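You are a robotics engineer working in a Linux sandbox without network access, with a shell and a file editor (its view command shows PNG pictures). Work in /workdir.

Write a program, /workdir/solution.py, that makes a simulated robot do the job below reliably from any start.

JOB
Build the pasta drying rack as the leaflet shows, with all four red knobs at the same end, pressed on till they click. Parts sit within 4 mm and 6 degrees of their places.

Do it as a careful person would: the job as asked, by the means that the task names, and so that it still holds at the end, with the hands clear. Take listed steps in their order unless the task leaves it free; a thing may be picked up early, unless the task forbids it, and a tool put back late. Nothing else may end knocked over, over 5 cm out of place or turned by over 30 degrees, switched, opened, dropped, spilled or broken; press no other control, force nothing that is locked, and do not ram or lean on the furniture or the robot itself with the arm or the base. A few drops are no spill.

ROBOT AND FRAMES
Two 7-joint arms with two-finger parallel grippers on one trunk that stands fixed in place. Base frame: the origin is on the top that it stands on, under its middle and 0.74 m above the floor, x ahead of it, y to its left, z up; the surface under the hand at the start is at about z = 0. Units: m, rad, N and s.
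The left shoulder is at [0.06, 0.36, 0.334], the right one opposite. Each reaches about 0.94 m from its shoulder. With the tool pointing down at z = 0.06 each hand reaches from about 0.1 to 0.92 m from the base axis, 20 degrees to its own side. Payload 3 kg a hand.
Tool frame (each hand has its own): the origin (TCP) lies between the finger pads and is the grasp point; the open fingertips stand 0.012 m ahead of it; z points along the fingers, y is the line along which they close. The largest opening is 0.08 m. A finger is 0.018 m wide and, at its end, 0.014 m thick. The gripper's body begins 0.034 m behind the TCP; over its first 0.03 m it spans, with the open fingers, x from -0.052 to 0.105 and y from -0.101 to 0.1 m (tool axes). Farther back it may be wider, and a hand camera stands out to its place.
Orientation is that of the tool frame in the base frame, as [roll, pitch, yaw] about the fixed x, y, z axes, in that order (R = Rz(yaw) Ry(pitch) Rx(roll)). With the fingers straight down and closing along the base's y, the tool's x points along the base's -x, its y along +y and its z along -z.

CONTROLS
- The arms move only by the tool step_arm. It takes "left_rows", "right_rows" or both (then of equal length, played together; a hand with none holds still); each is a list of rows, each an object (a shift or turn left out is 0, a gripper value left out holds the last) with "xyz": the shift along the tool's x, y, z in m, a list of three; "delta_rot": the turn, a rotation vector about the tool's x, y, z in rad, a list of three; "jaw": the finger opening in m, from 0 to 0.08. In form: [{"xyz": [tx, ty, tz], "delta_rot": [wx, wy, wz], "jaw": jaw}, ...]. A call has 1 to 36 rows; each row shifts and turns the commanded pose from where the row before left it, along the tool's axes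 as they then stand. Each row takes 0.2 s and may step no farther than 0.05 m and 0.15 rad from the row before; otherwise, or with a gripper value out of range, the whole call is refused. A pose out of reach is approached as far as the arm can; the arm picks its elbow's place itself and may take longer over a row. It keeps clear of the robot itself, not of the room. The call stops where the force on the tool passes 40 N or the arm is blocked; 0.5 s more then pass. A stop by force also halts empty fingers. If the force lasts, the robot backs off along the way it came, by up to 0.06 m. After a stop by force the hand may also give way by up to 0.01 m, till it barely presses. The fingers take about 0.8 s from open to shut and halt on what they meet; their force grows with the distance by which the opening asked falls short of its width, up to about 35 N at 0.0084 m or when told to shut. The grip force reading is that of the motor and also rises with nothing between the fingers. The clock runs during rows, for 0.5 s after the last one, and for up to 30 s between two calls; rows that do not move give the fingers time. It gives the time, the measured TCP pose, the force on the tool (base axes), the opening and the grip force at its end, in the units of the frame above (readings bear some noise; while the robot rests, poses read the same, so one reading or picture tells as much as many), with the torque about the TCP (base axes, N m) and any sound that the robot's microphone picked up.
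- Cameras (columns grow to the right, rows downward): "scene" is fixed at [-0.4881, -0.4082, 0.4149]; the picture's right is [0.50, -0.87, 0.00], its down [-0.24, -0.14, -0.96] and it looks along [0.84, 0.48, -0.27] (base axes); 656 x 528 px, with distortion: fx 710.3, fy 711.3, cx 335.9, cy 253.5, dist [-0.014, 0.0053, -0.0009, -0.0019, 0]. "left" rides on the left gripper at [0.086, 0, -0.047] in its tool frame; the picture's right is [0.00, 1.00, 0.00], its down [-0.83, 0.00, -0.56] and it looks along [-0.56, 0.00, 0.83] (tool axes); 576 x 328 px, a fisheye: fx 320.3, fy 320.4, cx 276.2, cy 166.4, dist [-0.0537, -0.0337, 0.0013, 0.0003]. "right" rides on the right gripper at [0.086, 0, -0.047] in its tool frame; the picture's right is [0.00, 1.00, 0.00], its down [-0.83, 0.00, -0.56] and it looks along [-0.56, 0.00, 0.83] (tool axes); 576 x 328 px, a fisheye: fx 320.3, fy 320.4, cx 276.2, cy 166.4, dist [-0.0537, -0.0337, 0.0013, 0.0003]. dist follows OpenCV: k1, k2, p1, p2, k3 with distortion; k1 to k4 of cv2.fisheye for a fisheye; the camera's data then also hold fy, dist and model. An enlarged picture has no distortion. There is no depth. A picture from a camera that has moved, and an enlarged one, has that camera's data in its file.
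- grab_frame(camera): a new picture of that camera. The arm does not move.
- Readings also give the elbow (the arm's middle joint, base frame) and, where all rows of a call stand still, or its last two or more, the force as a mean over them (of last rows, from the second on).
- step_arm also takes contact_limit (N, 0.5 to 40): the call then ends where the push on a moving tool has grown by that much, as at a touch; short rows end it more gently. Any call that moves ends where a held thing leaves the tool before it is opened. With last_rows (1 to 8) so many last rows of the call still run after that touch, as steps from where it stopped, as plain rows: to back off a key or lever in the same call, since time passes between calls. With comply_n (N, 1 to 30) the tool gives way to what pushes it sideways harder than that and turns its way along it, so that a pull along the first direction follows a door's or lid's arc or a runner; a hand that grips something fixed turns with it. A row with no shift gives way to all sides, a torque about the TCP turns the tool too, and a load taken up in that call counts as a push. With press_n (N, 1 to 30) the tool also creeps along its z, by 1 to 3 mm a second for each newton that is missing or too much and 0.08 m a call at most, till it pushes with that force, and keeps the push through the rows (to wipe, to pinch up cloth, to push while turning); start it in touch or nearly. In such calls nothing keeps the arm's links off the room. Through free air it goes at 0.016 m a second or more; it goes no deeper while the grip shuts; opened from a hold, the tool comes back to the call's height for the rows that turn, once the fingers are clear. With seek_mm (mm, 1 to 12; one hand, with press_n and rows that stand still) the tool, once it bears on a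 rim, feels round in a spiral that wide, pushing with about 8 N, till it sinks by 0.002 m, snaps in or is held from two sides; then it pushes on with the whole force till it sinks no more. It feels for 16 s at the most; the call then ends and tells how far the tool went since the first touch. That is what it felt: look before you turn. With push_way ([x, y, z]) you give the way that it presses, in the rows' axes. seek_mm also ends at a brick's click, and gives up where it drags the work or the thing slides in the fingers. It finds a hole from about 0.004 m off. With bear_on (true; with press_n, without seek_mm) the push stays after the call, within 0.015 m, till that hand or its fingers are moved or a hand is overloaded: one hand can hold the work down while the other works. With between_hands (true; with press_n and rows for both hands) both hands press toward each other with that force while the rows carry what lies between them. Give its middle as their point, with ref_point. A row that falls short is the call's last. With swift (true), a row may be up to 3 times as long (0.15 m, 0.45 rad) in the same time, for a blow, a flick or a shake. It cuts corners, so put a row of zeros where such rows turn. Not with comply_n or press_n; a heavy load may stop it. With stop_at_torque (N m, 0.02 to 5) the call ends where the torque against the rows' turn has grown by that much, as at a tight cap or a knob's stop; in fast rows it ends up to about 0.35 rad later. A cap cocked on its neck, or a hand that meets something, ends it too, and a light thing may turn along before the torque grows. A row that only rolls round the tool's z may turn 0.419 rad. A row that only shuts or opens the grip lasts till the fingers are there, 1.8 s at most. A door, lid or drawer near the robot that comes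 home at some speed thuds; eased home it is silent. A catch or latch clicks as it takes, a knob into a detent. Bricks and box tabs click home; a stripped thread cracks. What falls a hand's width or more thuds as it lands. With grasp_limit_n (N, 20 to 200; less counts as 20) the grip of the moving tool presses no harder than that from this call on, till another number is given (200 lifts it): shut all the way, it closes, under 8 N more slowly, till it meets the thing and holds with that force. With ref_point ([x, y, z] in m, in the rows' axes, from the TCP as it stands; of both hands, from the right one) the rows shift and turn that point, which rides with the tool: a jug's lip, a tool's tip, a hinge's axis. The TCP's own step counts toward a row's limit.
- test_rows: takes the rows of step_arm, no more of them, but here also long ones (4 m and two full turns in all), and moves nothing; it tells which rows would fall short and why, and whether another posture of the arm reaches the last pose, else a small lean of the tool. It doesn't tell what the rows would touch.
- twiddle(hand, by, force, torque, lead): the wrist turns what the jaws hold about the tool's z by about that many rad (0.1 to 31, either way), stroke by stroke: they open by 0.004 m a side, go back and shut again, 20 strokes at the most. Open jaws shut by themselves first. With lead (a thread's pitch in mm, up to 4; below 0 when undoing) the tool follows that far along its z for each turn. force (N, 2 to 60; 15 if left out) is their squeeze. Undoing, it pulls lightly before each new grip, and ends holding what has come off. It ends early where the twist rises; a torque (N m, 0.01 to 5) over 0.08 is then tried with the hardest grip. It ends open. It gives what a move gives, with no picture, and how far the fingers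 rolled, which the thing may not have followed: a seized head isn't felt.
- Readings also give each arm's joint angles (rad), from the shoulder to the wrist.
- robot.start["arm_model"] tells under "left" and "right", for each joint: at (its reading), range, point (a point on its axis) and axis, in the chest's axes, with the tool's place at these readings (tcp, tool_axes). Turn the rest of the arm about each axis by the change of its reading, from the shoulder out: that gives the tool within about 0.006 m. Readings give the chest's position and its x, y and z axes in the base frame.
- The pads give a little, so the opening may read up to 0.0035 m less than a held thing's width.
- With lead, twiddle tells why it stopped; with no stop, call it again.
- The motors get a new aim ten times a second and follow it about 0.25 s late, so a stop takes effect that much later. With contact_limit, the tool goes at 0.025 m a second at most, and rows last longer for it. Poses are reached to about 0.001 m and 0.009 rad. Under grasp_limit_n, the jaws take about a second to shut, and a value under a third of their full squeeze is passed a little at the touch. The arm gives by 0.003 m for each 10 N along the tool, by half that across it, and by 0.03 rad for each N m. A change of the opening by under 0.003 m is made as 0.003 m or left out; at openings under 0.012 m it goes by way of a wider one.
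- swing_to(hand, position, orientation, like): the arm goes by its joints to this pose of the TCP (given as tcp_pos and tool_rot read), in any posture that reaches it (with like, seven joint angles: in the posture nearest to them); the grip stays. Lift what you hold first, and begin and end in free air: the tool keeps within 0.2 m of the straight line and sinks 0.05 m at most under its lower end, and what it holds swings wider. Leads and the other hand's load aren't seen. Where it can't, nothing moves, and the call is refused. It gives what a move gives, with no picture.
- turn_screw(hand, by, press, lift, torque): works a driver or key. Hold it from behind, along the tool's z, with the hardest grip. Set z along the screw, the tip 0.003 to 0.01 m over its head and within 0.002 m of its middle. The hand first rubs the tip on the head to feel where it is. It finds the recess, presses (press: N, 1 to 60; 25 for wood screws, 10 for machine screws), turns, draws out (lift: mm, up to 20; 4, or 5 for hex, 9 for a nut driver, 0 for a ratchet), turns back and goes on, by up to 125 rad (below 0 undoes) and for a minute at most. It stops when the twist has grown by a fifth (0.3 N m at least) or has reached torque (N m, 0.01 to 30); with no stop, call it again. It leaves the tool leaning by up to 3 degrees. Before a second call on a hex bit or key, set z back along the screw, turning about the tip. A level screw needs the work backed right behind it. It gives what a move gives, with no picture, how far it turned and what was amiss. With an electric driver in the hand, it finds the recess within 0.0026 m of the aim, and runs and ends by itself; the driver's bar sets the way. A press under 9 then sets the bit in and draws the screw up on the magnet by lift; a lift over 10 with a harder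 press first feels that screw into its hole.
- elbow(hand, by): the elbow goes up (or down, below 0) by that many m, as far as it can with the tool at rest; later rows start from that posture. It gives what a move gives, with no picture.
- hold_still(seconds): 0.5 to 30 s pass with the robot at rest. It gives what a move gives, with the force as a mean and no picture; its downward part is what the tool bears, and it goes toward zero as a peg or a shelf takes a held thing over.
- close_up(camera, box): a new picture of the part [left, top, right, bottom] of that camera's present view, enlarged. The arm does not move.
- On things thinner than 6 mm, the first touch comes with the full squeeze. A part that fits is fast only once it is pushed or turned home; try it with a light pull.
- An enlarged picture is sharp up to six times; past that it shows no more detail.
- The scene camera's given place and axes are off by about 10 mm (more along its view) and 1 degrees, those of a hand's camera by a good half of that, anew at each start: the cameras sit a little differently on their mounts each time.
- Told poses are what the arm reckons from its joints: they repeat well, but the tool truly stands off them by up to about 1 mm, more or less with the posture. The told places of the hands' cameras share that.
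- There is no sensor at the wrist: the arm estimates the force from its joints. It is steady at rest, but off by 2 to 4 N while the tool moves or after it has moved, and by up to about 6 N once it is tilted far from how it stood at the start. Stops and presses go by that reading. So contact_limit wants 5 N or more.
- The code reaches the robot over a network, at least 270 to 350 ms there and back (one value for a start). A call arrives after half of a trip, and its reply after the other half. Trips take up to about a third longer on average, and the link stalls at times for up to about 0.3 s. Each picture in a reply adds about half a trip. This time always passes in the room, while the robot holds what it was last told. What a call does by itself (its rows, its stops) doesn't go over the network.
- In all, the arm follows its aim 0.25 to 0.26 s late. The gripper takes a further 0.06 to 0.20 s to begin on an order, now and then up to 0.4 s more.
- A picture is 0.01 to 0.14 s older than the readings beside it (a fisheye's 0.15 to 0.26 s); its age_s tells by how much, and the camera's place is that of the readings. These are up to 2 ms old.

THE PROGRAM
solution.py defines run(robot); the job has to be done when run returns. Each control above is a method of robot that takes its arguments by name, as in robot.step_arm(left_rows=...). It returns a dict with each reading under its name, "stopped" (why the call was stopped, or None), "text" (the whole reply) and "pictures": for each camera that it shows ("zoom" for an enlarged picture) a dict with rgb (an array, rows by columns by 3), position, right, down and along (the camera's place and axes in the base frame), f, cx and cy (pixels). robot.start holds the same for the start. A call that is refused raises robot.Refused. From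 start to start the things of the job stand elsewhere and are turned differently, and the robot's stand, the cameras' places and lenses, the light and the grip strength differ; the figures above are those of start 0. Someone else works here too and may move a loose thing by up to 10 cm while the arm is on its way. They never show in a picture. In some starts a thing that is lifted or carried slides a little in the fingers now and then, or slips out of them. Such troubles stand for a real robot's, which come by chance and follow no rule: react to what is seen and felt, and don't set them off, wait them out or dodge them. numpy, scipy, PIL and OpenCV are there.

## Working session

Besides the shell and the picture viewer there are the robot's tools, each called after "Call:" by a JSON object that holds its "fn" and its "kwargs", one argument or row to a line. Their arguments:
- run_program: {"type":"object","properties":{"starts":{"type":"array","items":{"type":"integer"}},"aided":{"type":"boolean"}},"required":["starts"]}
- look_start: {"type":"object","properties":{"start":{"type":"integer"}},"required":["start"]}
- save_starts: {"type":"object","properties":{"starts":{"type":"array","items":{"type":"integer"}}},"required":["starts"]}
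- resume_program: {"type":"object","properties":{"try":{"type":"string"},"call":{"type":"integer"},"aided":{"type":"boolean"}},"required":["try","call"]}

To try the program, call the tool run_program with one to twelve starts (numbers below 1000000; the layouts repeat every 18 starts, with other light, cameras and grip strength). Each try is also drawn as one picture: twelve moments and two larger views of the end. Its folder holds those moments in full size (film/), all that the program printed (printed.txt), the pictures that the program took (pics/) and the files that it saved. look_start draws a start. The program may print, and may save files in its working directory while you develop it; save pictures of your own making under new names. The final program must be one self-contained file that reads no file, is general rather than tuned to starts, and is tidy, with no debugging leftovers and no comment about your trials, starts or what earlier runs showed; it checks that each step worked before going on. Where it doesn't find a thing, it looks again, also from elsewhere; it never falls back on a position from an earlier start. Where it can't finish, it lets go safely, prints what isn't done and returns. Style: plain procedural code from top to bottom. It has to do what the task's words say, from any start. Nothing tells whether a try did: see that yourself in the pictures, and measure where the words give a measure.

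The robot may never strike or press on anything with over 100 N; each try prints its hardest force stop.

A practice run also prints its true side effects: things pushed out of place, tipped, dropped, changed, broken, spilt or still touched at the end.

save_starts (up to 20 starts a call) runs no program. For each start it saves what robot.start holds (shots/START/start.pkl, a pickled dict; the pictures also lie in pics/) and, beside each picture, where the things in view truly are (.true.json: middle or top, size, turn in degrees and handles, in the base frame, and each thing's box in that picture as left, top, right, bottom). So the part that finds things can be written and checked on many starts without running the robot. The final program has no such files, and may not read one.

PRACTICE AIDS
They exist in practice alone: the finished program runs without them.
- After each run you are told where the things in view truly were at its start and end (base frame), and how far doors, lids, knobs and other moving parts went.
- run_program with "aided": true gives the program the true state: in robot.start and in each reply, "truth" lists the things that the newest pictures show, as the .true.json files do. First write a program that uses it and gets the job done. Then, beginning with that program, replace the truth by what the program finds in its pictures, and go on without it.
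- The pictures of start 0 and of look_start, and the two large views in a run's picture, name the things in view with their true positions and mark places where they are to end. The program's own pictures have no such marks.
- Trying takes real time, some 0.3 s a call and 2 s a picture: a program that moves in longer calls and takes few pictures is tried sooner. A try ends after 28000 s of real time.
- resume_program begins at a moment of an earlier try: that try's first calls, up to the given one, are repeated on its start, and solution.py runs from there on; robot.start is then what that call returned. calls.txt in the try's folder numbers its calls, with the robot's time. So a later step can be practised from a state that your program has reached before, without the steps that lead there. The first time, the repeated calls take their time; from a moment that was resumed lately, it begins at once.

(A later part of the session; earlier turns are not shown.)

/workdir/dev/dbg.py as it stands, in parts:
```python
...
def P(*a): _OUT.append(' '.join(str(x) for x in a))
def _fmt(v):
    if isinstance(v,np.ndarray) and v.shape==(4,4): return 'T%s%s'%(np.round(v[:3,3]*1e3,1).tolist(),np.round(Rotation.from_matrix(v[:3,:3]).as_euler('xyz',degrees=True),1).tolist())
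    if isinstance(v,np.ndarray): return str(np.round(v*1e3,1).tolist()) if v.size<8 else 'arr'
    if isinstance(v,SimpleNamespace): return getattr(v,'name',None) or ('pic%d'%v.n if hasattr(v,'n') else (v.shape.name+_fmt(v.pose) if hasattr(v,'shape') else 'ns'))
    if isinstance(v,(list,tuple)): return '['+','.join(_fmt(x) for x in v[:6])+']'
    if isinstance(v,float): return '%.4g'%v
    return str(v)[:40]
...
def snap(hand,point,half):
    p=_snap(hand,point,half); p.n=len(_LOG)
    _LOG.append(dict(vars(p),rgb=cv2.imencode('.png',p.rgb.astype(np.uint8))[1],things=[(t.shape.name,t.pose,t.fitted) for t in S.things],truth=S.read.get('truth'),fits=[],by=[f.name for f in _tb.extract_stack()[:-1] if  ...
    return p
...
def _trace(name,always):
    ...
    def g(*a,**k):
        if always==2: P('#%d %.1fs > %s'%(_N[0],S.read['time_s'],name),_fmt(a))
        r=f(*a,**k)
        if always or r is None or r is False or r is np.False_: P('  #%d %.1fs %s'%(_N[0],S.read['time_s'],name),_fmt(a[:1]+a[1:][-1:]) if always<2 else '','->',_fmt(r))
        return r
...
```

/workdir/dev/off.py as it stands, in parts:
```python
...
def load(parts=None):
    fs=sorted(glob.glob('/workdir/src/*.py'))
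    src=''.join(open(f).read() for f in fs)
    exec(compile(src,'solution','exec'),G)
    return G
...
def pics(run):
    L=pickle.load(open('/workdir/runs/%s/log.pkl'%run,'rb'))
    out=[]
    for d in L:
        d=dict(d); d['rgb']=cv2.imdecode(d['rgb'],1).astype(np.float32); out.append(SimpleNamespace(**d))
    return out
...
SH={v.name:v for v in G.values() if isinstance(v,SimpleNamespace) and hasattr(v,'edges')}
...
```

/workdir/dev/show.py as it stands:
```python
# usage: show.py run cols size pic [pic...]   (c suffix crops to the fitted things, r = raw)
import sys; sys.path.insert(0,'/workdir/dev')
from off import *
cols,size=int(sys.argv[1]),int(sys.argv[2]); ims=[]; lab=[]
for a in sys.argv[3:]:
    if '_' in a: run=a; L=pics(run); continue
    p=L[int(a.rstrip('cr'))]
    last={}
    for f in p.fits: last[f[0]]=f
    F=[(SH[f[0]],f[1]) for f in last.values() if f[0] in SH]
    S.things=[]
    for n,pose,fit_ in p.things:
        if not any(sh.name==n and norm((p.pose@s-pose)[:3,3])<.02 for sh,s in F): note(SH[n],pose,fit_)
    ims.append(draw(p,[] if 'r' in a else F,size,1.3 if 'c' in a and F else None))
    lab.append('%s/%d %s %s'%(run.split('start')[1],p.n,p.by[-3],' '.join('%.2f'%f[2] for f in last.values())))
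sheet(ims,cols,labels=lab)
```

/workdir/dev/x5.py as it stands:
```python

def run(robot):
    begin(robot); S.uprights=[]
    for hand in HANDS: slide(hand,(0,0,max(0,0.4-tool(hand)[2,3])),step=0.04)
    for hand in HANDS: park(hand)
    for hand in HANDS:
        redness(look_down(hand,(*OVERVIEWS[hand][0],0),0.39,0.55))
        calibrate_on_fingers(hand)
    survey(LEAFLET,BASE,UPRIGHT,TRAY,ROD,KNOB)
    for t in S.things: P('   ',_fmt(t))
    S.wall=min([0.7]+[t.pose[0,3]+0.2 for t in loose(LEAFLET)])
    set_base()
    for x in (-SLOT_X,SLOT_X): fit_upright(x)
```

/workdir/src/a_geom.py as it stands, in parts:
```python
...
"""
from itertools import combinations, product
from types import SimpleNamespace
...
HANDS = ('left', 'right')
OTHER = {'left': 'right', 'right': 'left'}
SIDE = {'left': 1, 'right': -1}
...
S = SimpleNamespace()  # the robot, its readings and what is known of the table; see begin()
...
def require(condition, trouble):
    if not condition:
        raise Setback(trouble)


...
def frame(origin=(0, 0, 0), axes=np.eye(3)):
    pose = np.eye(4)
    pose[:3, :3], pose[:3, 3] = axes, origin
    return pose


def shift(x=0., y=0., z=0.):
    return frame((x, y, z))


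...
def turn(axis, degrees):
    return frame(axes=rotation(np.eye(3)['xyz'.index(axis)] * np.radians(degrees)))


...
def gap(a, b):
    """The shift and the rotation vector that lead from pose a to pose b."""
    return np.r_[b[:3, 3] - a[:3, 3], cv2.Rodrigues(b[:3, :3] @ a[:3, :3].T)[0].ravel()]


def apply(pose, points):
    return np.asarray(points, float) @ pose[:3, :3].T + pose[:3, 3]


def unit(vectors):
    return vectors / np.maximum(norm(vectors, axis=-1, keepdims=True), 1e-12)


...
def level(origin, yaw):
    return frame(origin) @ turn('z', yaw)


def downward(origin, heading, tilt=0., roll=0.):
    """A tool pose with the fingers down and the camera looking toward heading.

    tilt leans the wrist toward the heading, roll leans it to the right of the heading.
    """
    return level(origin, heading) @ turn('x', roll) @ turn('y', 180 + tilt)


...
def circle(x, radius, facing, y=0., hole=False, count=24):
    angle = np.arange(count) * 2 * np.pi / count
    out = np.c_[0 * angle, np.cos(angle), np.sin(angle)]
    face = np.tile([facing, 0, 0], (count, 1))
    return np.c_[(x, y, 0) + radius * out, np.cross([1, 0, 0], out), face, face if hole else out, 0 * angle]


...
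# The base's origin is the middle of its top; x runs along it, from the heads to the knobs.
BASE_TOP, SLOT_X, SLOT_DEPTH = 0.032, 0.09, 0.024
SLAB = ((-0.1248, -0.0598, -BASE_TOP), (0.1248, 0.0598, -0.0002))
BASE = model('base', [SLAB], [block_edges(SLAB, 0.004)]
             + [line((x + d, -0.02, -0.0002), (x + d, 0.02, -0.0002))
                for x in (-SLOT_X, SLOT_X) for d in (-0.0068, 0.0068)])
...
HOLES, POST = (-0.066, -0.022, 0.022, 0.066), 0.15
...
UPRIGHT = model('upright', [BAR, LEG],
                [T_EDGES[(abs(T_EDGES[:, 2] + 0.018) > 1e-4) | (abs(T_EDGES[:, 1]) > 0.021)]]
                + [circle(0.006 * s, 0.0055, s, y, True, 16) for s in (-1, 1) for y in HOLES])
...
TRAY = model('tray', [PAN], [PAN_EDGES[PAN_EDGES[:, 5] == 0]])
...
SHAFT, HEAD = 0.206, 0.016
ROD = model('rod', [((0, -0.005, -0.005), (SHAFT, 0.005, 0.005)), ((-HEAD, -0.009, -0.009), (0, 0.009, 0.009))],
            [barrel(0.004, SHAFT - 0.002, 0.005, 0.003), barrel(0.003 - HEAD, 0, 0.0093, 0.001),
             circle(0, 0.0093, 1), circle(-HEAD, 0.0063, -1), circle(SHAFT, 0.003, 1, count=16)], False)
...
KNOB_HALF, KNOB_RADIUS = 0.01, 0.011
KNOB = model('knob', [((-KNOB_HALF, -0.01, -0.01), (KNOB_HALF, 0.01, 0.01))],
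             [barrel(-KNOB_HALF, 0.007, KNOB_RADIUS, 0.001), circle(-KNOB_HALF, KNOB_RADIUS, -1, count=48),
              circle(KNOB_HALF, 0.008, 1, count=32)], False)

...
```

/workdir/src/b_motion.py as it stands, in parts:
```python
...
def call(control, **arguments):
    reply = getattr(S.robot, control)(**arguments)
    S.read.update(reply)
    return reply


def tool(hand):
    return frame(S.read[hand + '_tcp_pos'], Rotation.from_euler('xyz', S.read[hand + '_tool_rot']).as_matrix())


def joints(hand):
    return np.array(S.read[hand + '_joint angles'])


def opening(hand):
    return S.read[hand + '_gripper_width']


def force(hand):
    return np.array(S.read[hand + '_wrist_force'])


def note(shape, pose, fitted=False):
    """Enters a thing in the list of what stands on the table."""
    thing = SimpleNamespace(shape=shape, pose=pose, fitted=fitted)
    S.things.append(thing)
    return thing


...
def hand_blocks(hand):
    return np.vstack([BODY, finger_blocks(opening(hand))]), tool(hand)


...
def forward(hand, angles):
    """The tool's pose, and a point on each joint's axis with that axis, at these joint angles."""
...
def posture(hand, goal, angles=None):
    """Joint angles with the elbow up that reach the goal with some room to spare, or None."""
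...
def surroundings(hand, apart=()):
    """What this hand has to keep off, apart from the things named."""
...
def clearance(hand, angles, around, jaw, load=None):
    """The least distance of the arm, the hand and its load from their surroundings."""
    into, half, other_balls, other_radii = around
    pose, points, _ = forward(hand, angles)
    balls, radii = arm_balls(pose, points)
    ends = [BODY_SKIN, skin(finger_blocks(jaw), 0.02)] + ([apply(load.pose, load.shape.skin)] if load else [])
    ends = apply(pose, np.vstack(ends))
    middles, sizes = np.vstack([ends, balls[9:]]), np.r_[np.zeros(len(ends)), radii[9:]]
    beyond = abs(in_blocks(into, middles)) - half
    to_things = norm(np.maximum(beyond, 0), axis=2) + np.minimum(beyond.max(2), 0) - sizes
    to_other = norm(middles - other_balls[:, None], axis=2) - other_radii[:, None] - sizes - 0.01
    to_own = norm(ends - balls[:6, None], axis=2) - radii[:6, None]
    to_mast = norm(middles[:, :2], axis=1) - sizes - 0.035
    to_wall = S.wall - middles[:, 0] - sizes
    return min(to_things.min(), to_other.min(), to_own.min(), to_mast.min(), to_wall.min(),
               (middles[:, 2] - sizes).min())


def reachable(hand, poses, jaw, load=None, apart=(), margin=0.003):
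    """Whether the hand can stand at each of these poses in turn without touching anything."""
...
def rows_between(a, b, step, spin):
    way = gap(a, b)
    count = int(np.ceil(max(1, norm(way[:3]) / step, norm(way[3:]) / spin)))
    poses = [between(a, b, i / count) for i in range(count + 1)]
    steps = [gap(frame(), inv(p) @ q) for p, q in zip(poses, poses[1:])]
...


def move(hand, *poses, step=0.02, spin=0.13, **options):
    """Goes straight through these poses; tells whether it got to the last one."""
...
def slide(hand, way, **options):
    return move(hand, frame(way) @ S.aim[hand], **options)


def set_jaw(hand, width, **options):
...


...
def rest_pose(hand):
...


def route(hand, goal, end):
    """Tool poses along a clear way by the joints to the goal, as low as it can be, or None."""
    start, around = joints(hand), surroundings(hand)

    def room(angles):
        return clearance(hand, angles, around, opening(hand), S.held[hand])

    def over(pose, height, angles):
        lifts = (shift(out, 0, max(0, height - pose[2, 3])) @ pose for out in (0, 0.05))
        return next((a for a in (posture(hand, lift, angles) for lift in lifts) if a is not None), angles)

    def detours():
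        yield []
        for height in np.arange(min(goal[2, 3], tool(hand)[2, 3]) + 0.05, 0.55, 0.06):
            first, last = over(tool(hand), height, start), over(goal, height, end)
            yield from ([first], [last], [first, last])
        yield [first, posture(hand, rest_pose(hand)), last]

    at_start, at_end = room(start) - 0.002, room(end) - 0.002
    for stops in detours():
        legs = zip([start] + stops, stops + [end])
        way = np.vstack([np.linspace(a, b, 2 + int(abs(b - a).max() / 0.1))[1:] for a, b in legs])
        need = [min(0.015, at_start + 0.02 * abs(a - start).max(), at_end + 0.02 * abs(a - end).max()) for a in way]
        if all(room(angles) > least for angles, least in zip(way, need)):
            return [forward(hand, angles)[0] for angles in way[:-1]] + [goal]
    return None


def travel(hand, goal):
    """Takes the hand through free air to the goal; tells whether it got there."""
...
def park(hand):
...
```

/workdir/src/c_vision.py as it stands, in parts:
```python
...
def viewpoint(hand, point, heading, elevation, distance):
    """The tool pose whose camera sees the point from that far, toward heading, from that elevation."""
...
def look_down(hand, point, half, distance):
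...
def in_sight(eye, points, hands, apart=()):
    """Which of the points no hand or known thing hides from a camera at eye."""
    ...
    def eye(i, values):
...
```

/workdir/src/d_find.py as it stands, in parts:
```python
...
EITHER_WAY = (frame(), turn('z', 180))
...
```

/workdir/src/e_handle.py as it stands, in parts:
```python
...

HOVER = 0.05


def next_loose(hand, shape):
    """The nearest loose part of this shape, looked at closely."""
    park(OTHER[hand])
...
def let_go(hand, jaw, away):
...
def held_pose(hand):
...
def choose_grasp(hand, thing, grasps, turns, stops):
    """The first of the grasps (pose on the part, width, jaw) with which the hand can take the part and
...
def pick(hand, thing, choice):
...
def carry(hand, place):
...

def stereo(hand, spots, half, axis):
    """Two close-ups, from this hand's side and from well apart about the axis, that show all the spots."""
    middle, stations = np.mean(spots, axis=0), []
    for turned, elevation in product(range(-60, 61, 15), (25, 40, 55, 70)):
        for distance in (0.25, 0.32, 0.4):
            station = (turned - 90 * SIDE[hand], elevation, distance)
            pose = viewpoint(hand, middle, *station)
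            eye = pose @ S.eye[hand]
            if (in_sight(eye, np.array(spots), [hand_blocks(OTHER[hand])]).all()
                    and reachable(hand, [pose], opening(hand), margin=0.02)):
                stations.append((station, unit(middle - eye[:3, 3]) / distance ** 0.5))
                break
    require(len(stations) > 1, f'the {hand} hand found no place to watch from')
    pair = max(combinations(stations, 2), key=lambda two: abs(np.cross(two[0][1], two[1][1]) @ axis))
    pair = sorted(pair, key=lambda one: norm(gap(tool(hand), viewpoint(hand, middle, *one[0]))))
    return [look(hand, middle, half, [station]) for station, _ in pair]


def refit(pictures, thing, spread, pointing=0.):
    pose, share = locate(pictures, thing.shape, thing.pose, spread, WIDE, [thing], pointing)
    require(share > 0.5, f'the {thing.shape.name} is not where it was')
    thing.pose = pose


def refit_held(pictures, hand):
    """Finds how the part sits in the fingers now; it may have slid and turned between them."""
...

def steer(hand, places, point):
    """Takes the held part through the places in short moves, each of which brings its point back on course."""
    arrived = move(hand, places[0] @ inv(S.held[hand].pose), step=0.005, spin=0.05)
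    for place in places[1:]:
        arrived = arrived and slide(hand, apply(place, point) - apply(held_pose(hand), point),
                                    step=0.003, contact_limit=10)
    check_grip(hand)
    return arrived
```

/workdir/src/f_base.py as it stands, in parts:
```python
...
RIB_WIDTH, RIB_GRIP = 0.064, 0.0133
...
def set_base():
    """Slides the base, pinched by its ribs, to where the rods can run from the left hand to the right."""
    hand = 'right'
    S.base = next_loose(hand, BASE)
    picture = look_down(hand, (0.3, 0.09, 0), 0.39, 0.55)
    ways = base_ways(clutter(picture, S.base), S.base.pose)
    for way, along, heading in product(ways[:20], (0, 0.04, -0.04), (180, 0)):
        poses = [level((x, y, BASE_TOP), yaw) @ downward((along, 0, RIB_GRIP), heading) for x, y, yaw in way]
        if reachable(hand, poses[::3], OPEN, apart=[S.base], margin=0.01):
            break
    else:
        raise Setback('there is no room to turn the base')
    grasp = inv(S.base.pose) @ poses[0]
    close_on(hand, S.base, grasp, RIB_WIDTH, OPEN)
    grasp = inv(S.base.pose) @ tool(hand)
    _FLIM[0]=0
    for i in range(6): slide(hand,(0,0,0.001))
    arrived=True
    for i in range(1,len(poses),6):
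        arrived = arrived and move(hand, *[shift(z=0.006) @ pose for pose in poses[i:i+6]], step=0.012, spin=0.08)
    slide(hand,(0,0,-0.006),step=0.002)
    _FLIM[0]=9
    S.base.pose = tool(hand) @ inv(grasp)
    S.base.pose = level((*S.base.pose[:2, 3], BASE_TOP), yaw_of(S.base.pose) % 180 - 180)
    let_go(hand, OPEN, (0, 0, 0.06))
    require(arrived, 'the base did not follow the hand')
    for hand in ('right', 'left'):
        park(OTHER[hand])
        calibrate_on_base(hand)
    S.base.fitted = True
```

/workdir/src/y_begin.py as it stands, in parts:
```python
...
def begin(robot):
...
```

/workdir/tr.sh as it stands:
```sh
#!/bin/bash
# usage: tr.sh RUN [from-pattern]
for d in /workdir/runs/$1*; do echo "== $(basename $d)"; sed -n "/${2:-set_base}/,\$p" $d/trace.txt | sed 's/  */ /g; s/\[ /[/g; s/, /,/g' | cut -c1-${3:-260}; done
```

Call:
{"fn": "run_program", "kwargs": {
  "starts": [20,28],
  "aided": true
}}

```text
start 20: the program ran to its end; ended at 294 s after 135 calls; force stops 0; side effects: pasta upright2 is still touched; picture: runs/010_start20/film.png
truly, at the start (base frame, m): pasta rack base middle [0.237, -0.005, 0.019], turned 51.0 degrees; flour tray middle [0.393, -0.261, 0.018], turned -94.0 degrees; rack upright middle [0.315, -0.362, 0.094], turned -94.0 degrees; rack upright middle [0.31, -0.427, 0.094], turned -94.0 degrees; drying rod middle [0.242, 0.364, 0.027], turned 168.0 degrees; drying rod middle [0.291, 0.354, 0.027], turned 168.0 degrees; drying rod middle [0.34, 0.343, 0.027], turned 168.0 degrees; drying rod middle [0.389, 0.332, 0.027], turned -12.0 degrees; rod knob middle [0.242, -0.211, 0.021], turned -5.0 degrees; rod knob middle [0.237, -0.271, 0.021], turned -5.0 degrees; rod knob middle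 [0.301, -0.216, 0.021], turned -5.0 degrees; rod knob middle [0.297, -0.276, 0.021], turned -5.0 degrees; pasta rack leaflet middle [0.582, 0.263, 0.133], turned -88.0 degrees; upright board middle [0.319, -0.318, 0.015], turned -94.0 degrees; gingham napkin middle [0.326, -0.618, 0.021], its own corners [[0.291, -0.567, 0.0], [0.237, -0.638, 0.0], [0.437, -0.716, 0.0], [0.397, -0.549, 0.0]], 32% lying open
truly, at the end (base frame, m): pasta rack base middle [0.37, 0.029, 0.019], turned 90.0 degrees; flour tray middle [0.393, -0.261, 0.018], turned -94.0 degrees; rack upright middle [0.37, 0.119, 0.094], turned -90.0 degrees; rack upright middle [0.37, -0.06, 0.141], turned -90.0 degrees; drying rod middle [0.242, 0.364, 0.027], turned 168.0 degrees; drying rod middle [0.291, 0.354, 0.027], turned 168.0 degrees; drying rod middle [0.34, 0.343, 0.027], turned 168.0 degrees; drying rod middle [0.389, 0.332, 0.027], turned -12.0 degrees; rod knob middle [0.242, -0.211, 0.021], turned -4.0 degrees; rod knob middle [0.237, -0.271, 0.021], turned -4.0 degrees; rod knob middle [0.301, -0.216, 0.021], turned -4.0 degrees; rod knob middle [0.297, -0.276, 0.021], turned -4.0 degrees; upright board middle [0.319, -0.318, 0.015], turned -94.0 degrees; pasta rack leaflet middle [0.582, 0.263, 0.133], turned -88.0 degrees

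start 28: the program ran to its end; ended at 148 s after 68 calls; force stops 0; side effects: none; picture: runs/010_start28/film.png
truly, at the start (base frame, m): pasta rack base middle [0.136, 0.159, 0.019], turned 180.0 degrees; flour tray middle [0.354, -0.048, 0.018], turned -121.0 degrees; rack upright middle [0.271, -0.214, 0.094], turned -89.0 degrees; rack upright middle [0.272, -0.279, 0.094], turned -89.0 degrees; drying rod middle [0.194, 0.472, 0.027], turned -175.0 degrees; drying rod middle [0.244, 0.477, 0.027], turned -175.0 degrees; drying rod middle [0.295, 0.481, 0.027], turned -175.0 degrees; drying rod middle [0.344, 0.485, 0.027], turned 5.0 degrees; rod knob middle [0.183, -0.071, 0.021], turned 1.0 degrees; rod knob middle [0.184, -0.131, 0.021], turned 1.0 degrees; rod knob middle [0.243, -0.07, 0.021], turned 1.0 degrees; rod knob middle [0.244, -0.13, 0.021], turned 1.0 degrees; pasta rack leaflet middle [0.553, 0.433, 0.133], turned -90.0 degrees; rod board middle [0.269, 0.479, 0.014], turned -85.0 degrees
truly, at the end (base frame, m): pasta rack base middle [0.312, 0.166, 0.019], turned -91.0 degrees; flour tray middle [0.354, -0.048, 0.018], turned -121.0 degrees; rack upright middle [0.271, -0.214, 0.094], turned -89.0 degrees; rack upright middle [0.272, -0.279, 0.094], turned -89.0 degrees; drying rod middle [0.194, 0.472, 0.027], turned -175.0 degrees; drying rod middle [0.244, 0.477, 0.027], turned -175.0 degrees; drying rod middle [0.295, 0.481, 0.027], turned -175.0 degrees; drying rod middle [0.344, 0.485, 0.027], turned 5.0 degrees; rod knob middle [0.183, -0.071, 0.021], turned 1.0 degrees; rod knob middle [0.184, -0.131, 0.021], turned 1.0 degrees; rod knob middle [0.243, -0.07, 0.021], turned 1.0 degrees; rod knob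 middle [0.244, -0.13, 0.021], turned 1.0 degrees; rod board middle [0.269, 0.479, 0.014], turned -85.0 degrees; pasta rack leaflet middle [0.553, 0.433, 0.133], turned -90.0 degrees; upright board middle [0.27, -0.169, 0.015], turned -89.0 degrees
```

```bash
cd /workdir && ./tr.sh 010
```

```text
== 010_start20
#38 57.7s > set_base []
#38 57.7s > examine [right,baseT[237.7,-3.0,31.1][0.0,0.0,51.3]]
 locate base [12,13] T[237.6,-4.2,32.1][0.0,-0.2,51.1] d [-0.2 0.2 0.2 0.3 -3.3 -0.6] q 0.98
 #42 94.0s examine -> baseT[237.6,-4.2,32.1][0.0,-0.2,51.1]
 locate base [15] T[237.5,-4.1,31.7][0.0,-0.2,51.1] d [-0.1 0.1 -0.5 -0. 0.4 0.5] q 1.00
 #51 112.5s step_arm r F[-0.3 -2.3 1.7] M[0.56,0.52,0.12] p[237.5,-4.7,45.0] w63.7
 #52 114.3s step_arm r F[0.5 -1.8 -6.5] M[0.39,0.22,-0.03] p[237.5,-4.0,47.4] w63.7
 #53 115.3s step_arm r F[-0.2 -1.7 -6.6] M[0.34,0.16,-0.01] p[237.3,-4.1,48.2] w63.7
 #54 116.4s step_arm r F[-0.1 -1.4 -6.5] M[0.3,0.2,0.01] p[237.5,-4.2,49.6] w63.7
 #55 117.4s step_arm r F[-0.3 -1.1 -7. ] M[0.25,0.17,0.02] p[237.1,-4.3,50.4] w63.7
 #56 118.6s step_arm r F[-0.3 -1. -6.9] M[0.25,0.18,0.02] p[237.1,-4.3,50.3] w63.7
 #57 121.3s step_arm r F[0.3 0.5 -6.3] M[0.16,0.07,0.04] p[239.8,19.7,51.7] w63.7
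 #58 123.4s step_arm r F[1.5 -0.7 -7.6] M[0.04,0.32,-0.06] p[239.8,19.5,51.7] w63.7
 #59 125.4s step_arm r F[0.6 -0.5 -7.1] M[0.05,0.1,0.07] p[268.0,21.4,51.4] w63.7
 #60 127.5s step_arm r F[0.1 -1.1 -5.4] M[0.15,0.13,-0.16] p[324.1,26.2,51.3] w63.7
 #61 129.4s step_arm r F[-0.2 -2. -7. ] M[0.3,0.08,-0.03] p[369.7,29.7,51.4] w63.7
 #62 130.8s step_arm r F[0.8 -2.1 -6.8] M[0.3,0.09,0.0] p[369.8,29.8,45.3] w63.7
 #70 144.3s calibrate_on_base [right] -> [[0.0,0.0,0.0,-0.8,3.8,-0.1],[1.6,0.0,0.0,-0.0,0.2,0.6],0.9958]
 #79 165.6s calibrate_on_base [left] -> [[-0.0,-0.0,0.0,-0.2,-0.1,-0.0],[-0.1,0.5,0.5,0.0,-0.1,-0.6],0.9864]
 #79 165.6s set_base -> None
#79 165.6s > fit_upright [-0.09]
#81 173.7s > examine [right,uprightT[316.6,-362.3,159.9][0.0,-0.1,-94.5]]
 locate upright [22,23] T[314.7,-362.5,159.9][0.0,0.3,-94.5] d [-0.2 -0.1 0. 0.2 6.1 0.1] q 0.97
 #86 182.9s examine -> uprightT[314.7,-362.5,159.9][0.0,0.3,-94.5]
 #86 182.9s choose_grasp [right,[T[370.5,118.8,208.5][0.0,0.0,-90.2],T[370.5,118.8,158.5][0.0,0.0,-90.2]]] -> [T[0.0,0.0,4.0][-180.0,-20.0,-90.0],0.012,0.034,T[0.0,0.0,0.0][0.0,0.0,0.0]]
 locate upright [24] T[314.6,-362.4,159.9][0.0,0.3,-94.5] d [-0.2 -0.1 -0. -0.1 -0. 0.2] q 0.97
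 locate base [25,26] T[370.3,29.0,32.1][0.0,0.0,-90.1] d [-0.1 0.2 -0.4 0.6 0. 0.9] q 0.85
 locate upright [25,26] T[370.6,119.5,207.8][0.1,-0.1,-90.2] d [-0.4 0.1 0.5 -0.2 -0.9 -3. ] q 0.92
 #106 226.2s step_arm ["stopped in row 15 (right hand): the force on the tool changed by as much as was asked; the commanded pose now lies on the row's line,as far along as the tool got"] r F[-1. -1.2 -0.1] M[0.14,0.07,0.02] p[369.3,119.5,164.3] w11.9
 #106 226.2s move [right,T[369.1,119.3,153.6][179.9,-19.8,179.9]] -> False
foot [-90.6,-0.1,-21.5] [-1. -1.2 -0.1]
 #107 228.7s step_arm r F[-5.3 -3.9 24.9] M[-0.16,0.24,-0.03] p[370.1,121.0,164.2] w11.9
foot [-91.8,1.0,-21.6] [-5.3 -3.9 24.9]
 #109 232.6s move [right,T[369.3,119.5,214.3][-179.9,-19.8,179.7]] -> False
 locate base [27,28] T[370.1,29.1,32.0][0.1,0.0,-90.2] d [-0.1 -0.3 -0.1 0.3 0.2 -1.3] q 0.85
 locate upright [27,28] T[370.6,119.7,160.4][0.0,-0.1,-90.2] d [1.7 -0.5 -0.1 -2.4 2.1 3.2] q 0.93
upright in base T[-90.7,0.3,128.4][-0.0,-0.2,0.0]
 #113 237.5s fit_upright -> None
#113 237.5s > fit_upright [0.09]
#115 243.9s > examine [right,uprightT[311.4,-427.0,159.8][0.1,-0.0,-94.6]]
 locate upright [29,30] T[309.6,-427.4,160.0][0.0,0.2,-94.5] d [-0.1 0.1 -0. 0.3 3.1 0.2] q 0.91
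 #121 261.1s examine -> uprightT[309.6,-427.4,160.0][0.0,0.2,-94.5]
 #121 261.1s choose_grasp [right,[T[369.6,-61.0,208.0][0.1,0.0,-90.2],T[369.6,-61.0,158.0][0.1,0.0,-90.2]]] -> [T[0.0,0.0,4.0][-180.0,-20.0,-90.0],0.012,0.034,T[0.0,0.0,0.0][0.0,0.0,0.0]]
 locate upright [31] T[309.5,-427.2,160.0][0.0,0.2,-94.5] d [-0.2 -0.2 -0.1 -0.2 -0. 0.5] q 0.97
 #135 294.1s step_arm ['left hand out of reach,approached as far as the arm can: row 8 (row 8: the arm would meet the other arm; short by 0.005 m and 0.035 rad)'] l F[0. 0.3 -0.4] M[-0.13,-0.14,0.07] p[249.1,15.8,420.2] w79.5
 #135 294.1s move [left,T[475.0,127.3,301.2][180.0,11.7,60.0]] -> False
 #135 294.1s travel [left,T[475.0,127.3,301.2][180.0,11.7,60.0]] -> False
SETBACK the left hand found no place to look from ['fit_upright','stereo','look']
real 362 cpu 45 pics 33
== 010_start28
#37 56.0s > set_base []
#37 56.0s > examine [right,baseT[134.3,158.2,31.6][-0.0,-0.0,-0.2]]
 locate base [12,13] T[135.1,159.1,31.8][-0.0,-0.1,-0.2] d [0.6 0.2 -0.2 -0.5 -2.7 0.1] q 0.99
 #43 100.1s examine -> baseT[135.1,159.1,31.8][-0.0,-0.1,-0.2]
 locate base [15] T[135.8,159.1,31.5][-0.0,-0.1,-0.3] d [0.7 0. -0.3 0.1 -0.7 -0.5] q 0.98
 #52 121.7s step_arm r F[0.3 1.4 -2.1] M[0.02,0.24,0.24] p[176.0,158.7,44.3] w63.6
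 #53 122.7s step_arm r F[-0.7 1.3 -4.5] M[-0.06,-0.1,0.18] p[175.9,158.4,44.5] w63.6
 #54 123.7s step_arm r F[-0.4 1.4 -5.5] M[-0.1,-0.24,0.06] p[176.2,159.7,46.0] w63.6
 #55 124.8s step_arm r F[-1.3 0.8 -5.9] M[0.0,-0.29,0.08] p[176.1,159.6,46.4] w63.6
 #56 125.8s step_arm r F[-1. 1.1 -7.2] M[-0.05,-0.27,0.11] p[176.1,159.3,47.7] w63.6
 #57 126.9s step_arm r F[-1.1 1.4 -6.9] M[-0.18,-0.29,0.06] p[176.0,159.2,49.0] w63.6
 #58 128.8s step_arm r F[-3.4 -0.9 -6.3] M[0.19,-0.15,0.02] p[232.3,159.4,50.9] w63.6
 #59 130.9s step_arm r F[-1.8 -0.6 -3. ] M[-0.14,-0.13,0.04] p[280.2,159.8,51.1] w63.6
 #60 132.8s step_arm r F[-3.6 -0.2 -5.3] M[0.16,-0.38,-0.2] p[276.5,175.6,51.2] w63.8
 #61 135.0s step_arm r F[-2.9 -0.6 -4.6] M[0.12,-0.37,-0.11] p[266.6,188.6,51.3] w64.1
 #62 137.1s step_arm r F[-1.5 -1.1 -3.7] M[0.28,0.14,-0.17] p[253.5,196.6,50.9] w64.3
 #63 139.1s step_arm r F[-2.2 0.3 -5.8] M[-0.04,-0.16,-0.13] p[239.7,198.9,51.3] w64.3
 #64 141.1s step_arm r F[-3.3 0.5 -3.7] M[0.0,-0.18,-0.17] p[295.6,206.4,50.0] w64.6
 #65 142.7s step_arm ['stopped in row 4 (right hand): the held thing left the tool'] r F[-1.6 0.2 1.6] M[0.06,-0.11,-0.1] p[325.8,209.8,51.0] w0.0
 #65 142.7s move [right,T[350.8,213.8,51.3][180.0,0.0,90.0]] -> False
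 #66 144.1s step_arm r F[-4. -4.5 10.7] M[0.01,-0.18,-0.05] p[325.6,210.1,49.0] w0.0
 #66 144.1s move [right,T[325.8,209.8,45.0][-179.8,0.1,89.8]] -> False
 #68 148.2s move [right,T[325.6,210.1,109.0][-180.0,0.0,89.8]] -> False
SETBACK the base did not follow the hand ['set_base','require']
real 184 cpu 39 pics 16
```

```bash
cd /workdir && cat >> dev/off.py <<'EOF'
def fake(start=2):
    st=pickle.load(open('/workdir/shots/%d/start.pkl'%start,'rb'))
    begin(SimpleNamespace(start=st))
def put(hand,pose,jaw=None):
    q=posture(hand,pose); assert q is not None
    S.read[hand+'_joint angles']=q; S.read[hand+'_tcp_pos']=pose[:3,3]; S.read[hand+'_tool_rot']=Rotation.from_matrix(pose[:3,:3]).as_euler('xyz'); S.aim[hand]=pose
    if jaw is not None: S.read[hand+'_gripper_width']=jaw
    return q
def T(p,r): return frame(np.array(p)*1e-3,Rotation.from_euler('xyz',r,degrees=True).as_matrix())
EOF
cat > tmp/g1.py <<'EOF'
import sys,time; sys.path.insert(0,'/workdir/dev')
from off import *
fake(2); L=pics('010_start20'); p=L[32]
put('left',p.hands[0][1]); put('right',p.hands[1][1],.012); print(p.hands[0][1])
for n,pose,f in p.things: note(SH[n],pose,f)
goal=T([475.0,127.3,301.2],[180.0,11.7,60.0]); q=None
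for pose in route('left',goal,posture('left',goal))+[None]:
    if pose is None: break
    q=posture('left',pose,q); print(pose[:3,3],round(clearance('left',q,surroundings('left'),.08),3))
print(forward('right',joints('right'))[1])
fake(10); put('left',rest_pose('left')); note(BASE,level((.6,.6,0),0))
for h in (0,180):
  for x in (.136,.15,.176):
    pose=downward((x,.159,.045),h); q=posture('right',pose); print(h,x,None if q is None else clearance('right',q,surroundings('right'),.08))
EOF
python3 tmp/g1.py; python3 dev/show.py 3 500 010_start20 22 23 24 25 26 32
```

```text
[[-0.849  0.498  0.177  0.234]
 [ 0.487  0.867 -0.106  0.013]
 [-0.207 -0.004 -0.978  0.249]
 [ 0.     0.     0.     1.   ]]
[0.237 0.01  0.276] 0.041
[0.238 0.009 0.303] 0.052
[0.237 0.01  0.331] 0.051
[0.235 0.013 0.359] 0.05
[0.244 0.015 0.36 ] 0.045
[0.254 0.017 0.36 ] 0.039
[0.264 0.019 0.361] 0.033
[0.274 0.021 0.361] 0.028
[0.283 0.023 0.362] 0.024
[0.293 0.026 0.362] 0.021
[0.303 0.029 0.362] 0.018
[0.313 0.032 0.362] 0.016
[0.323 0.036 0.362] 0.015
[0.333 0.039 0.362] 0.015
[0.342 0.043 0.363] 0.017
[0.352 0.047 0.363] 0.019
[0.362 0.052 0.363] 0.023
[0.372 0.057 0.362] 0.024
[0.381 0.062 0.362] 0.025
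[0.391 0.067 0.362] 0.026
[0.401 0.073 0.362] 0.028
[0.41  0.078 0.362] 0.032
[0.42  0.085 0.362] 0.037
[0.429 0.091 0.361] 0.043
[0.439 0.098 0.361] 0.05
[0.448 0.105 0.361] 0.057
[0.457 0.112 0.36 ] 0.066
[0.466 0.119 0.36 ] 0.075
[0.475 0.127 0.359] 0.085
[0.476 0.127 0.33 ] 0.085
[0.475 0.127 0.301] 0.066
[[ 0.06  -0.36   0.334]
 [ 0.06  -0.36   0.334]
 [ 0.055 -0.364  0.65 ]
 [ 0.119 -0.312  0.652]
 [ 0.369 -0.105  0.431]
 [ 0.369 -0.105  0.431]
 [ 0.404 -0.061  0.305]]
0 0.136 0.0015022329418711705
0 0.15 0.010747604424810778
0 0.176 0.02800120679012956
180 0.136 0.0014025374748957292
180 0.15 0.010647749866563916
180 0.176 0.02790092824659353
```

View /workdir/tmp/m.png

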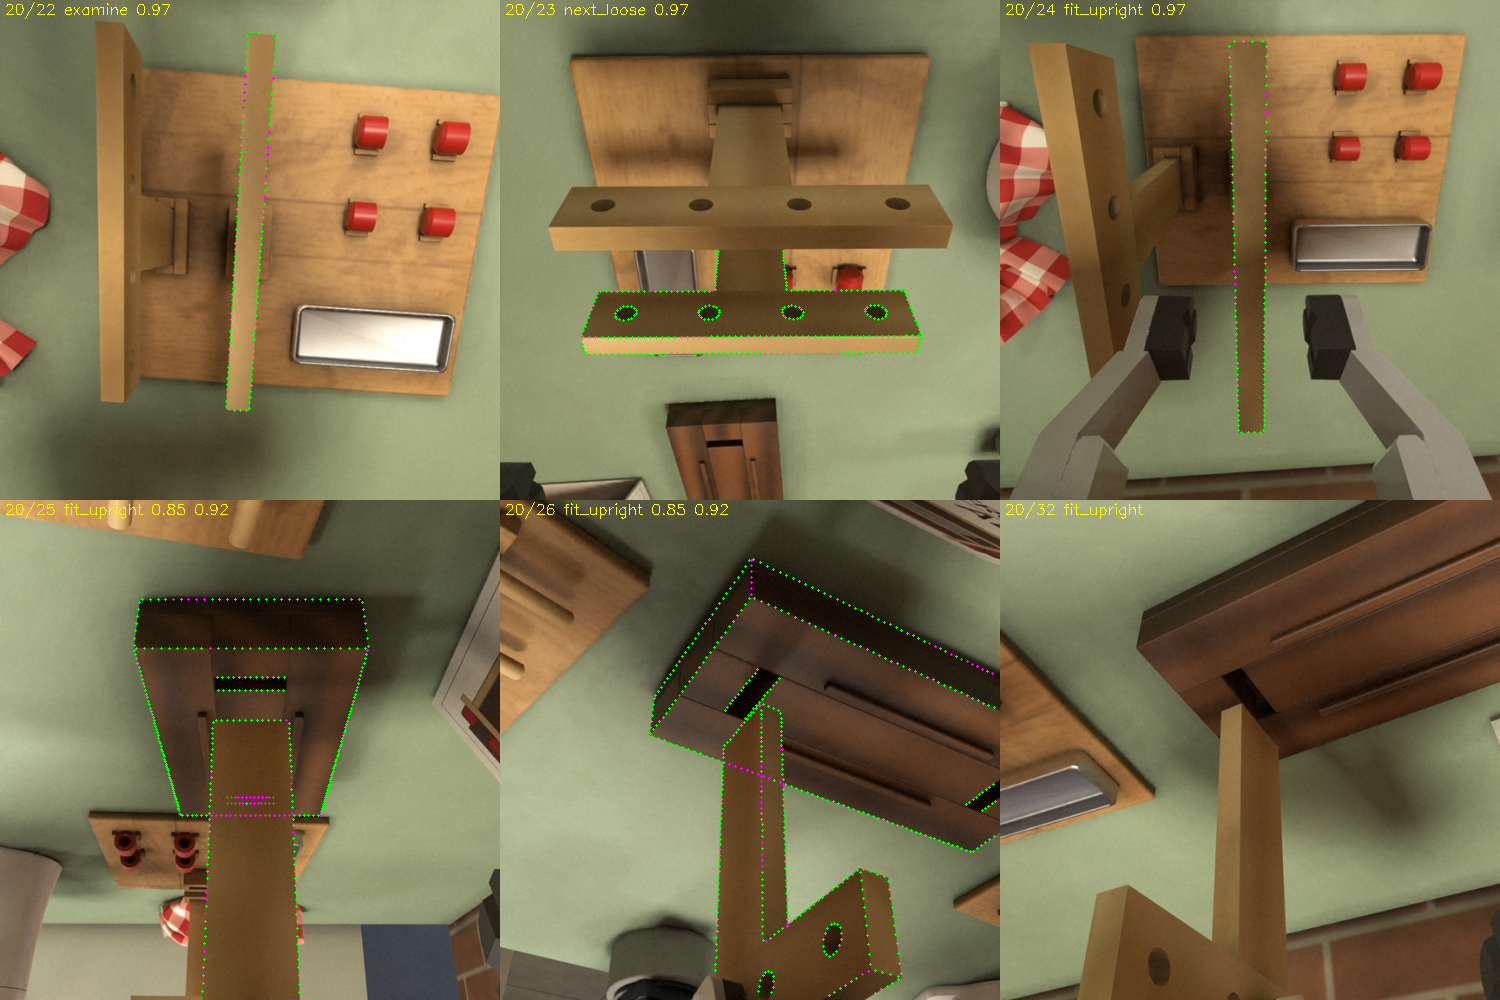

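```bash
cd /workdir && python3 - <<'EOF'
p='src/a_geom.py'; s=open(p).read()
s=s.replace("0.032, 0.09, 0.024","0.032, 0.09, 0.022")
s=s.replace("circle(KNOB_HALF, 0.008, 1, count=32)], False)","circle(KNOB_HALF, 0.008, 1, count=32), circle(-KNOB_HALF, 0.006, -1, hole=True)], False)")
open(p,'w').write(s)
p='src/b_motion.py'; s=open(p).read()
s=s.replace("- sizes - 0.035","- sizes - 0.02").replace("other_radii[:, None] - sizes - 0.01","other_radii[:, None] - sizes - 0.035")
s=s.replace('''def route(hand, goal, end):''','''def meets_robot(hand, poses):
    poses = [S.aim[hand]] + poses[::-1][::1 + len(poses) // 36][::-1]
    rows = sum((rows_between(a, b, 1, 4) for a, b in zip(poses, poses[1:])), [])
    return 'would meet' in S.robot.test_rows(**{hand + '_rows': rows})['text']


def route(hand, goal, end):''')
s=s.replace('''            return [forward(hand, angles)[0] for angles in way[:-1]] + [goal]
''','''            poses = [forward(hand, angles)[0] for angles in way[:-1]] + [goal]
            if not meets_robot(hand, poses):
                return poses
''')
open(p,'w').write(s)

p='src/f_base.py'; s=open(p).read()
old=s[s.index("    _FLIM[0]=0"):s.index("    S.base.pose = tool(hand) @ inv(grasp)")]
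s=s.replace(old,'''    arrived = move(hand, *[shift(z=0.0045) @ pose for pose in poses], poses[-1], step=0.012, spin=0.08)
''')
s=s.replace("way, along, heading in product(ways[:20], (0, 0.04, -0.04), (180, 0))","way, heading in product(ways[:30], (180, 0))").replace("level((x, y, BASE_TOP), yaw) @ downward((along, 0, RIB_GRIP), heading)","downward((x, y, BASE_TOP + RIB_GRIP), yaw + heading)")
open(p,'w').write(s)

p='src/e_handle.py'; s=open(p).read()
old=s[s.index("def stereo("):s.index("def refit(")]
s=s.replace(old,'''def stereo(hand, spots, half, axis):
    """Two close-ups, from this hand's side and from well apart about the axis, that show all the spots."""
    middle, stations, pictures = np.mean(spots, axis=0), [], []
    for turned, elevation in product(range(-60, 61, 15), (25, 40, 55, 70)):
        poses = (viewpoint(hand, middle, turned - 90 * SIDE[hand], elevation, far) for far in (0.25, 0.32, 0.4))
        stations += islice((pose for pose in poses
                            if in_sight(pose @ S.eye[hand], np.array(spots), [hand_blocks(OTHER[hand])]).all()
                            and reachable(hand, [pose], opening(hand), margin=0.02)), 1)

    def merit(pair):
        rays = [middle - (pose @ S.eye[hand])[:3, 3] for pose in pair]
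        return min(0.75, abs(np.cross(*unit(rays)) @ axis)) - 0.5 * norm(rays) - 0.03 * norm(gap(tool(hand), pair[0]))

    while len(pictures) < 2:
        pairs = list(product(stations, [picture.tool for picture in pictures] or stations))
        require(pairs, f'the {hand} hand found no place to watch from')
        best = max(pairs, key=merit)[0]
        stations = [pose for pose in stations if pose is not best]
        if travel(hand, best):
            pictures.append(snap(hand, middle, half))
    return pictures


''')
s=s.replace('''def steer(''','''def sight(hand, host, spots, half, axis):
    """Has the other hand look from two sides at the held part and at the thing that it is to go into."""
    pictures = stereo(OTHER[hand], spots, half, axis)
    refit(pictures, host, PLAY[host.shape.name], 0.002)
    refit_held(pictures, hand)


def sits(pose, place, within=0.003):
    """Whether a part is at its place, apart from a turn about its own x."""
    return norm(gap(pose, place)[:3]) < within and abs(pose[:3, 0] @ place[:3, 0]) > np.cos(np.radians(4))


def steer(''')
s=s.replace("HOVER = 0.05\n","""HOVER = 0.05
PLAY = {'base': (0.003, 0.003, 0.001, 0.002, 0.002, 0.02), 'upright': (0.003, 0.003, 0.0015, 0.01, 0.02, 0.02),
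        'tray': (0.003, 0.002, 0.002, 0.02, 0.02, 0.02), 'rod': (0.004, 0.001, 0.001, 0, 0.005, 0.005),
        'knob': (0.003, 0.001, 0.001, 0, 0.02, 0.02)}  # how far a fitted part may have moved since it was seen
""")
open(p,'w').write(s)
EOF
sed -i 's/from itertools import combinations, product/from itertools import islice, product/' src/a_geom.py
cat > src/g_upright.py <<'EOF'

# ---------------------------------------------------------------- step 2: the uprights

FOOT = (0, 0, -POST)


def upright_place(x, rise=0.):
    return S.base.pose @ shift(x, 0, POST - SLOT_DEPTH + rise)


def fit_upright(x):
    hand = 'right'
    if not S.held[hand]:
        thing = next_loose(hand, UPRIGHT)
        ahead = -90 * np.sign(thing.pose[1, 0])
        grasps = [(downward((0, 0, 0.004), ahead, tilt), 0.012, 0.034) for tilt in (0, 10, 20, 30)]
        pick(hand, thing, choose_grasp(hand, thing, grasps, EITHER_WAY, [upright_place(x, 0.05), upright_place(x)]))
    carry(hand, upright_place(x, SLOT_DEPTH + 0.025))
    sight(hand, S.base, [apply(S.base.pose, (x, 0, z)) for z in (0.003, 0.06)], 0.13, (0, 0, 1))
    steer(hand, [upright_place(x, SLOT_DEPTH + rise) for rise in (0.014, 0.008, 0.003, -0.006)], FOOT)
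    slide(hand, (0, 0, upright_place(x)[2, 3] - held_pose(hand)[2, 3] - 0.001), step=0.003, contact_limit=12)
    P('foot', _fmt(apply(inv(S.base.pose) @ held_pose(hand), FOOT)), force(hand))
    require(held_pose(hand)[2, 3] < upright_place(x, 0.003)[2, 3], 'the upright did not go into its slot')
    upright = note(UPRIGHT, upright_place(x))
    let_go(hand, 0.034, (0, 0, HOVER))
    refit([snap('left', apply(upright.pose, UPRIGHT.middle), 0.15)], upright, PLAY['upright'])
    P('upright in base', _fmt(inv(S.base.pose) @ upright.pose))
    upright.fitted, S.uprights[x] = True, upright


# ---------------------------------------------------------------- step 3: the tray

def tray_place(rise=0.):
    return S.base.pose @ shift(z=rise)


def fit_tray():
    hand = 'right'
    if not S.held[hand]:
        thing = next_loose(hand, TRAY)
        grasps = [(way @ downward((0.0265, 0, 0.019), 0), 0.05, 0.07) for way in EITHER_WAY]
        pick(hand, thing, choose_grasp(hand, thing, grasps, EITHER_WAY, [tray_place(0.17), tray_place()]))
    carry(hand, tray_place(0.17))
    refit_held([snap(hand, held_pose(hand)[:3, 3], 0.08)], hand)
    require(move(hand, tray_place(0.02) @ inv(S.held[hand].pose), contact_limit=10), 'the tray met something')
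    sight(hand, S.base, [apply(S.base.pose, (x, 0, 0.02)) for x in (-0.055, 0)], 0.13, (0, 0, 1))
    steer(hand, [tray_place(rise) for rise in (0.014, 0.008, 0.0005)], (0, 0, 0))
    P('tray', _fmt(inv(S.base.pose) @ held_pose(hand)), force(hand))
    tray = note(TRAY, held_pose(hand))
    let_go(hand, 0.07, (0, 0, 0.18))
    pictures = [look_down(hand, tray.pose[:3, 3], 0.14, 0.3)]
    refit(pictures, S.base, PLAY['base'])
    refit(pictures, tray, PLAY['tray'])
    P('tray in base', _fmt(inv(S.base.pose) @ tray.pose))
    tray.fitted = True


# ---------------------------------------------------------------- step 4: the rods

TIP = (SHAFT, 0, 0)


def rod_place(y, back=0.):
    """A rod's pose in the holes at y of both uprights, drawn back by that much."""
    start, end = (apply(S.uprights[x].pose, (-0.006, y, 0)) for x in (-SLOT_X, SLOT_X))
    along = unit(end - start)
    side = unit(np.cross((0, 0, 1), along))
    return frame(start - back * along, np.c_[along, side, np.cross(along, side)])


def fit_rod(y):
    hand = 'left'
    if not S.held[hand]:
        thing = next_loose(hand, ROD)
        grasps = [(downward((-0.014, 0, 0.001), 180, tilt, roll), 0.0186, 0.03)
                  for tilt in (45, 30, 55) for roll in (0, 10, -10, 20, -20, 30, -30)]
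        turns = [turn('x', roll) for roll in sorted(range(-50, 51, 10), key=abs)]
        stops = [rod_place(y, back) for back in (SHAFT + 0.03, 0.15, 0.08, 0.004)]
        pick(hand, thing, choose_grasp(hand, thing, grasps, turns, stops))
    carry(hand, rod_place(y, SHAFT + 0.025))
    for x, touch in ((-SLOT_X, SHAFT), (SLOT_X, SHAFT - 2 * SLOT_X)):
        upright = S.uprights[x]
        if x > 0:
            steer(hand, [rod_place(y, touch + d) for d in (0.16, 0.025)], (0, 0, 0))
        spots = [apply(upright.pose, (d, y, 0)) for d in (-0.045, 0.007)]
        sight(hand, upright, spots, 0.11, upright.pose[:3, 0])
        steer(hand, [rod_place(y, touch + d) for d in (0.015, 0.008, 0.003, -0.008)], TIP)
        P('tip', _fmt(apply(inv(upright.pose) @ held_pose(hand), TIP)), force(hand))
        before = upright.pose
        refit([snap('right', spots[1], 0.11)], upright, PLAY['upright'])
        require(sits(upright.pose, before, 0.004), 'the rod met the upright beside its hole')
    steer(hand, [rod_place(y, d) for d in (0.012, 0.001)], (0, 0, 0))
    S.rods[y] = note(ROD, rod_place(y, 0.001), True)
    let_go(hand, 0.03, -0.04 * tool(hand)[:3, 2])
    pictures = [snap('right', apply(S.rods[y].pose, (0.14, 0, 0)), 0.13)]
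    refit(pictures, upright, PLAY['upright'])
    refit(pictures, S.rods[y], PLAY['rod'])
    P('tip', _fmt(apply(inv(upright.pose) @ S.rods[y].pose, TIP)))


# ---------------------------------------------------------------- step 5: the knobs

SPAN = 2 * SLOT_X + 0.012
MOUTH = (-KNOB_HALF, 0, 0)


def knob_place(y, back=0.):
    return frame(apply(S.uprights[SLOT_X].pose, (0.006, y, -0.0004)), rod_place(y)[:3, :3]) @ shift(KNOB_HALF + back)


def fit_knob(y):
    hand = 'right'
    if not S.held[hand]:
        thing = next_loose(hand, KNOB)
        grasps = [(downward((0, 0, 0), heading, tilt, roll) @ shift(z=-0.007 - abs(tilt) / 9000), 0.022, 0.034)
                  for tilt in (0, -15, 15, -30) for roll in (0, 10, -10) for heading in (180,)]
        turns = [turn('x', roll) for roll in sorted(range(-40, 41, 10), key=abs)]
        pick(hand, thing, choose_grasp(hand, thing, grasps, turns, [knob_place(y, 0.06), knob_place(y, 0.003)]))
    carry(hand, knob_place(y, 0.06))
    upright = S.uprights[SLOT_X]
    pictures = [snap(hand, knob_place(y)[:3, 3], 0.1)]
    refit(pictures, upright, PLAY['upright'])
    refit_held([snap(hand, held_pose(hand)[:3, 3], 0.025)], hand)
    set_jaw('left', 0)
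    backs = [knob_place(y) @ downward((-KNOB_HALF - SPAN - HEAD - 0.015, 0, 0.001), 180, 45, roll)
             for roll in sorted(range(-50, 51, 10), key=abs)]
    along = knob_place(y)[:3, 0]
    back = next(b for b in backs if reachable('left', [frame(-0.02 * along) @ b], 0))
    require(travel('left', frame(-0.02 * along) @ back) and move('left', back, step=0.004), 'no backing')
    steer(hand, [knob_place(y, d) for d in (0.03, 0.022, 0.017, 0.013)], MOUTH)
    _FLIM[0] = 0
    start = tool('left')[:3, 3]
    for i in range(24):
        give = (start - tool('left')[:3, 3]) @ along
        ways = {'left': along * np.clip(give, 0, 0.002), 'right': -0.001 * along}
        call('step_arm', **{h + '_rows': [{'xyz': (ways[h] @ S.aim[h][:3, :3]).tolist()}] for h in HANDS})
        for h in HANDS:
            S.aim[h] = frame(ways[h]) @ S.aim[h]
        P('   knob', _fmt((inv(knob_place(y)) @ held_pose(hand))[:3, 3]), 'give %.1f' % (give * 1e3))
        if 'click' in S.read['text'] or force(hand) @ along > 32:
            P(S.read['text'], list(S.read))
            break
    _FLIM[0] = 9
    snap(hand, held_pose(hand)[:3, 3], 0.05)
    snap('left', tool('left')[:3, 3], 0.05)
    call('step_arm', **{h + '_rows': rows_between(S.aim[h], tool(h), 1, 1) for h in HANDS})
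    S.aim = {h: tool(h) for h in HANDS}
    knob = note(KNOB, knob_place(y), True)
    let_go(hand, 0.034, 0.04 * along)
    slide('left', -0.04 * along)
    park('left')
    pictures = [look_down(hand, knob.pose[:3, 3], 0.1, 0.2)]
    refit(pictures, upright, PLAY['upright'])
    refit(pictures, knob, PLAY['knob'])
    P('knob', _fmt(inv(upright.pose) @ knob.pose))

EOF
python3 - <<'EOF'
p='/workdir/dev/x5.py'; s=open(p).read()
s=s.replace("S.uprights=[]","S.uprights={}; S.rods={}")+'''    fit_tray()
    for y in (HOLES[0],HOLES[3],HOLES[1],HOLES[2]): fit_rod(y)
    for y in HOLES[1:3]: fit_knob(y)
'''
open(p,'w').write(s)
p='/workdir/dev/dbg.py'; s=open(p).read()
s=s.replace("_fmt(a[:1]+a[1:][-1:]) if always<2 else ''","_fmt(a[:1]+a[1:][-1:]) if always<1 else ''")
open(p,'w').write(s)
EOF
./build.sh dev/x5.py
```

```text
1276 solution.py
```

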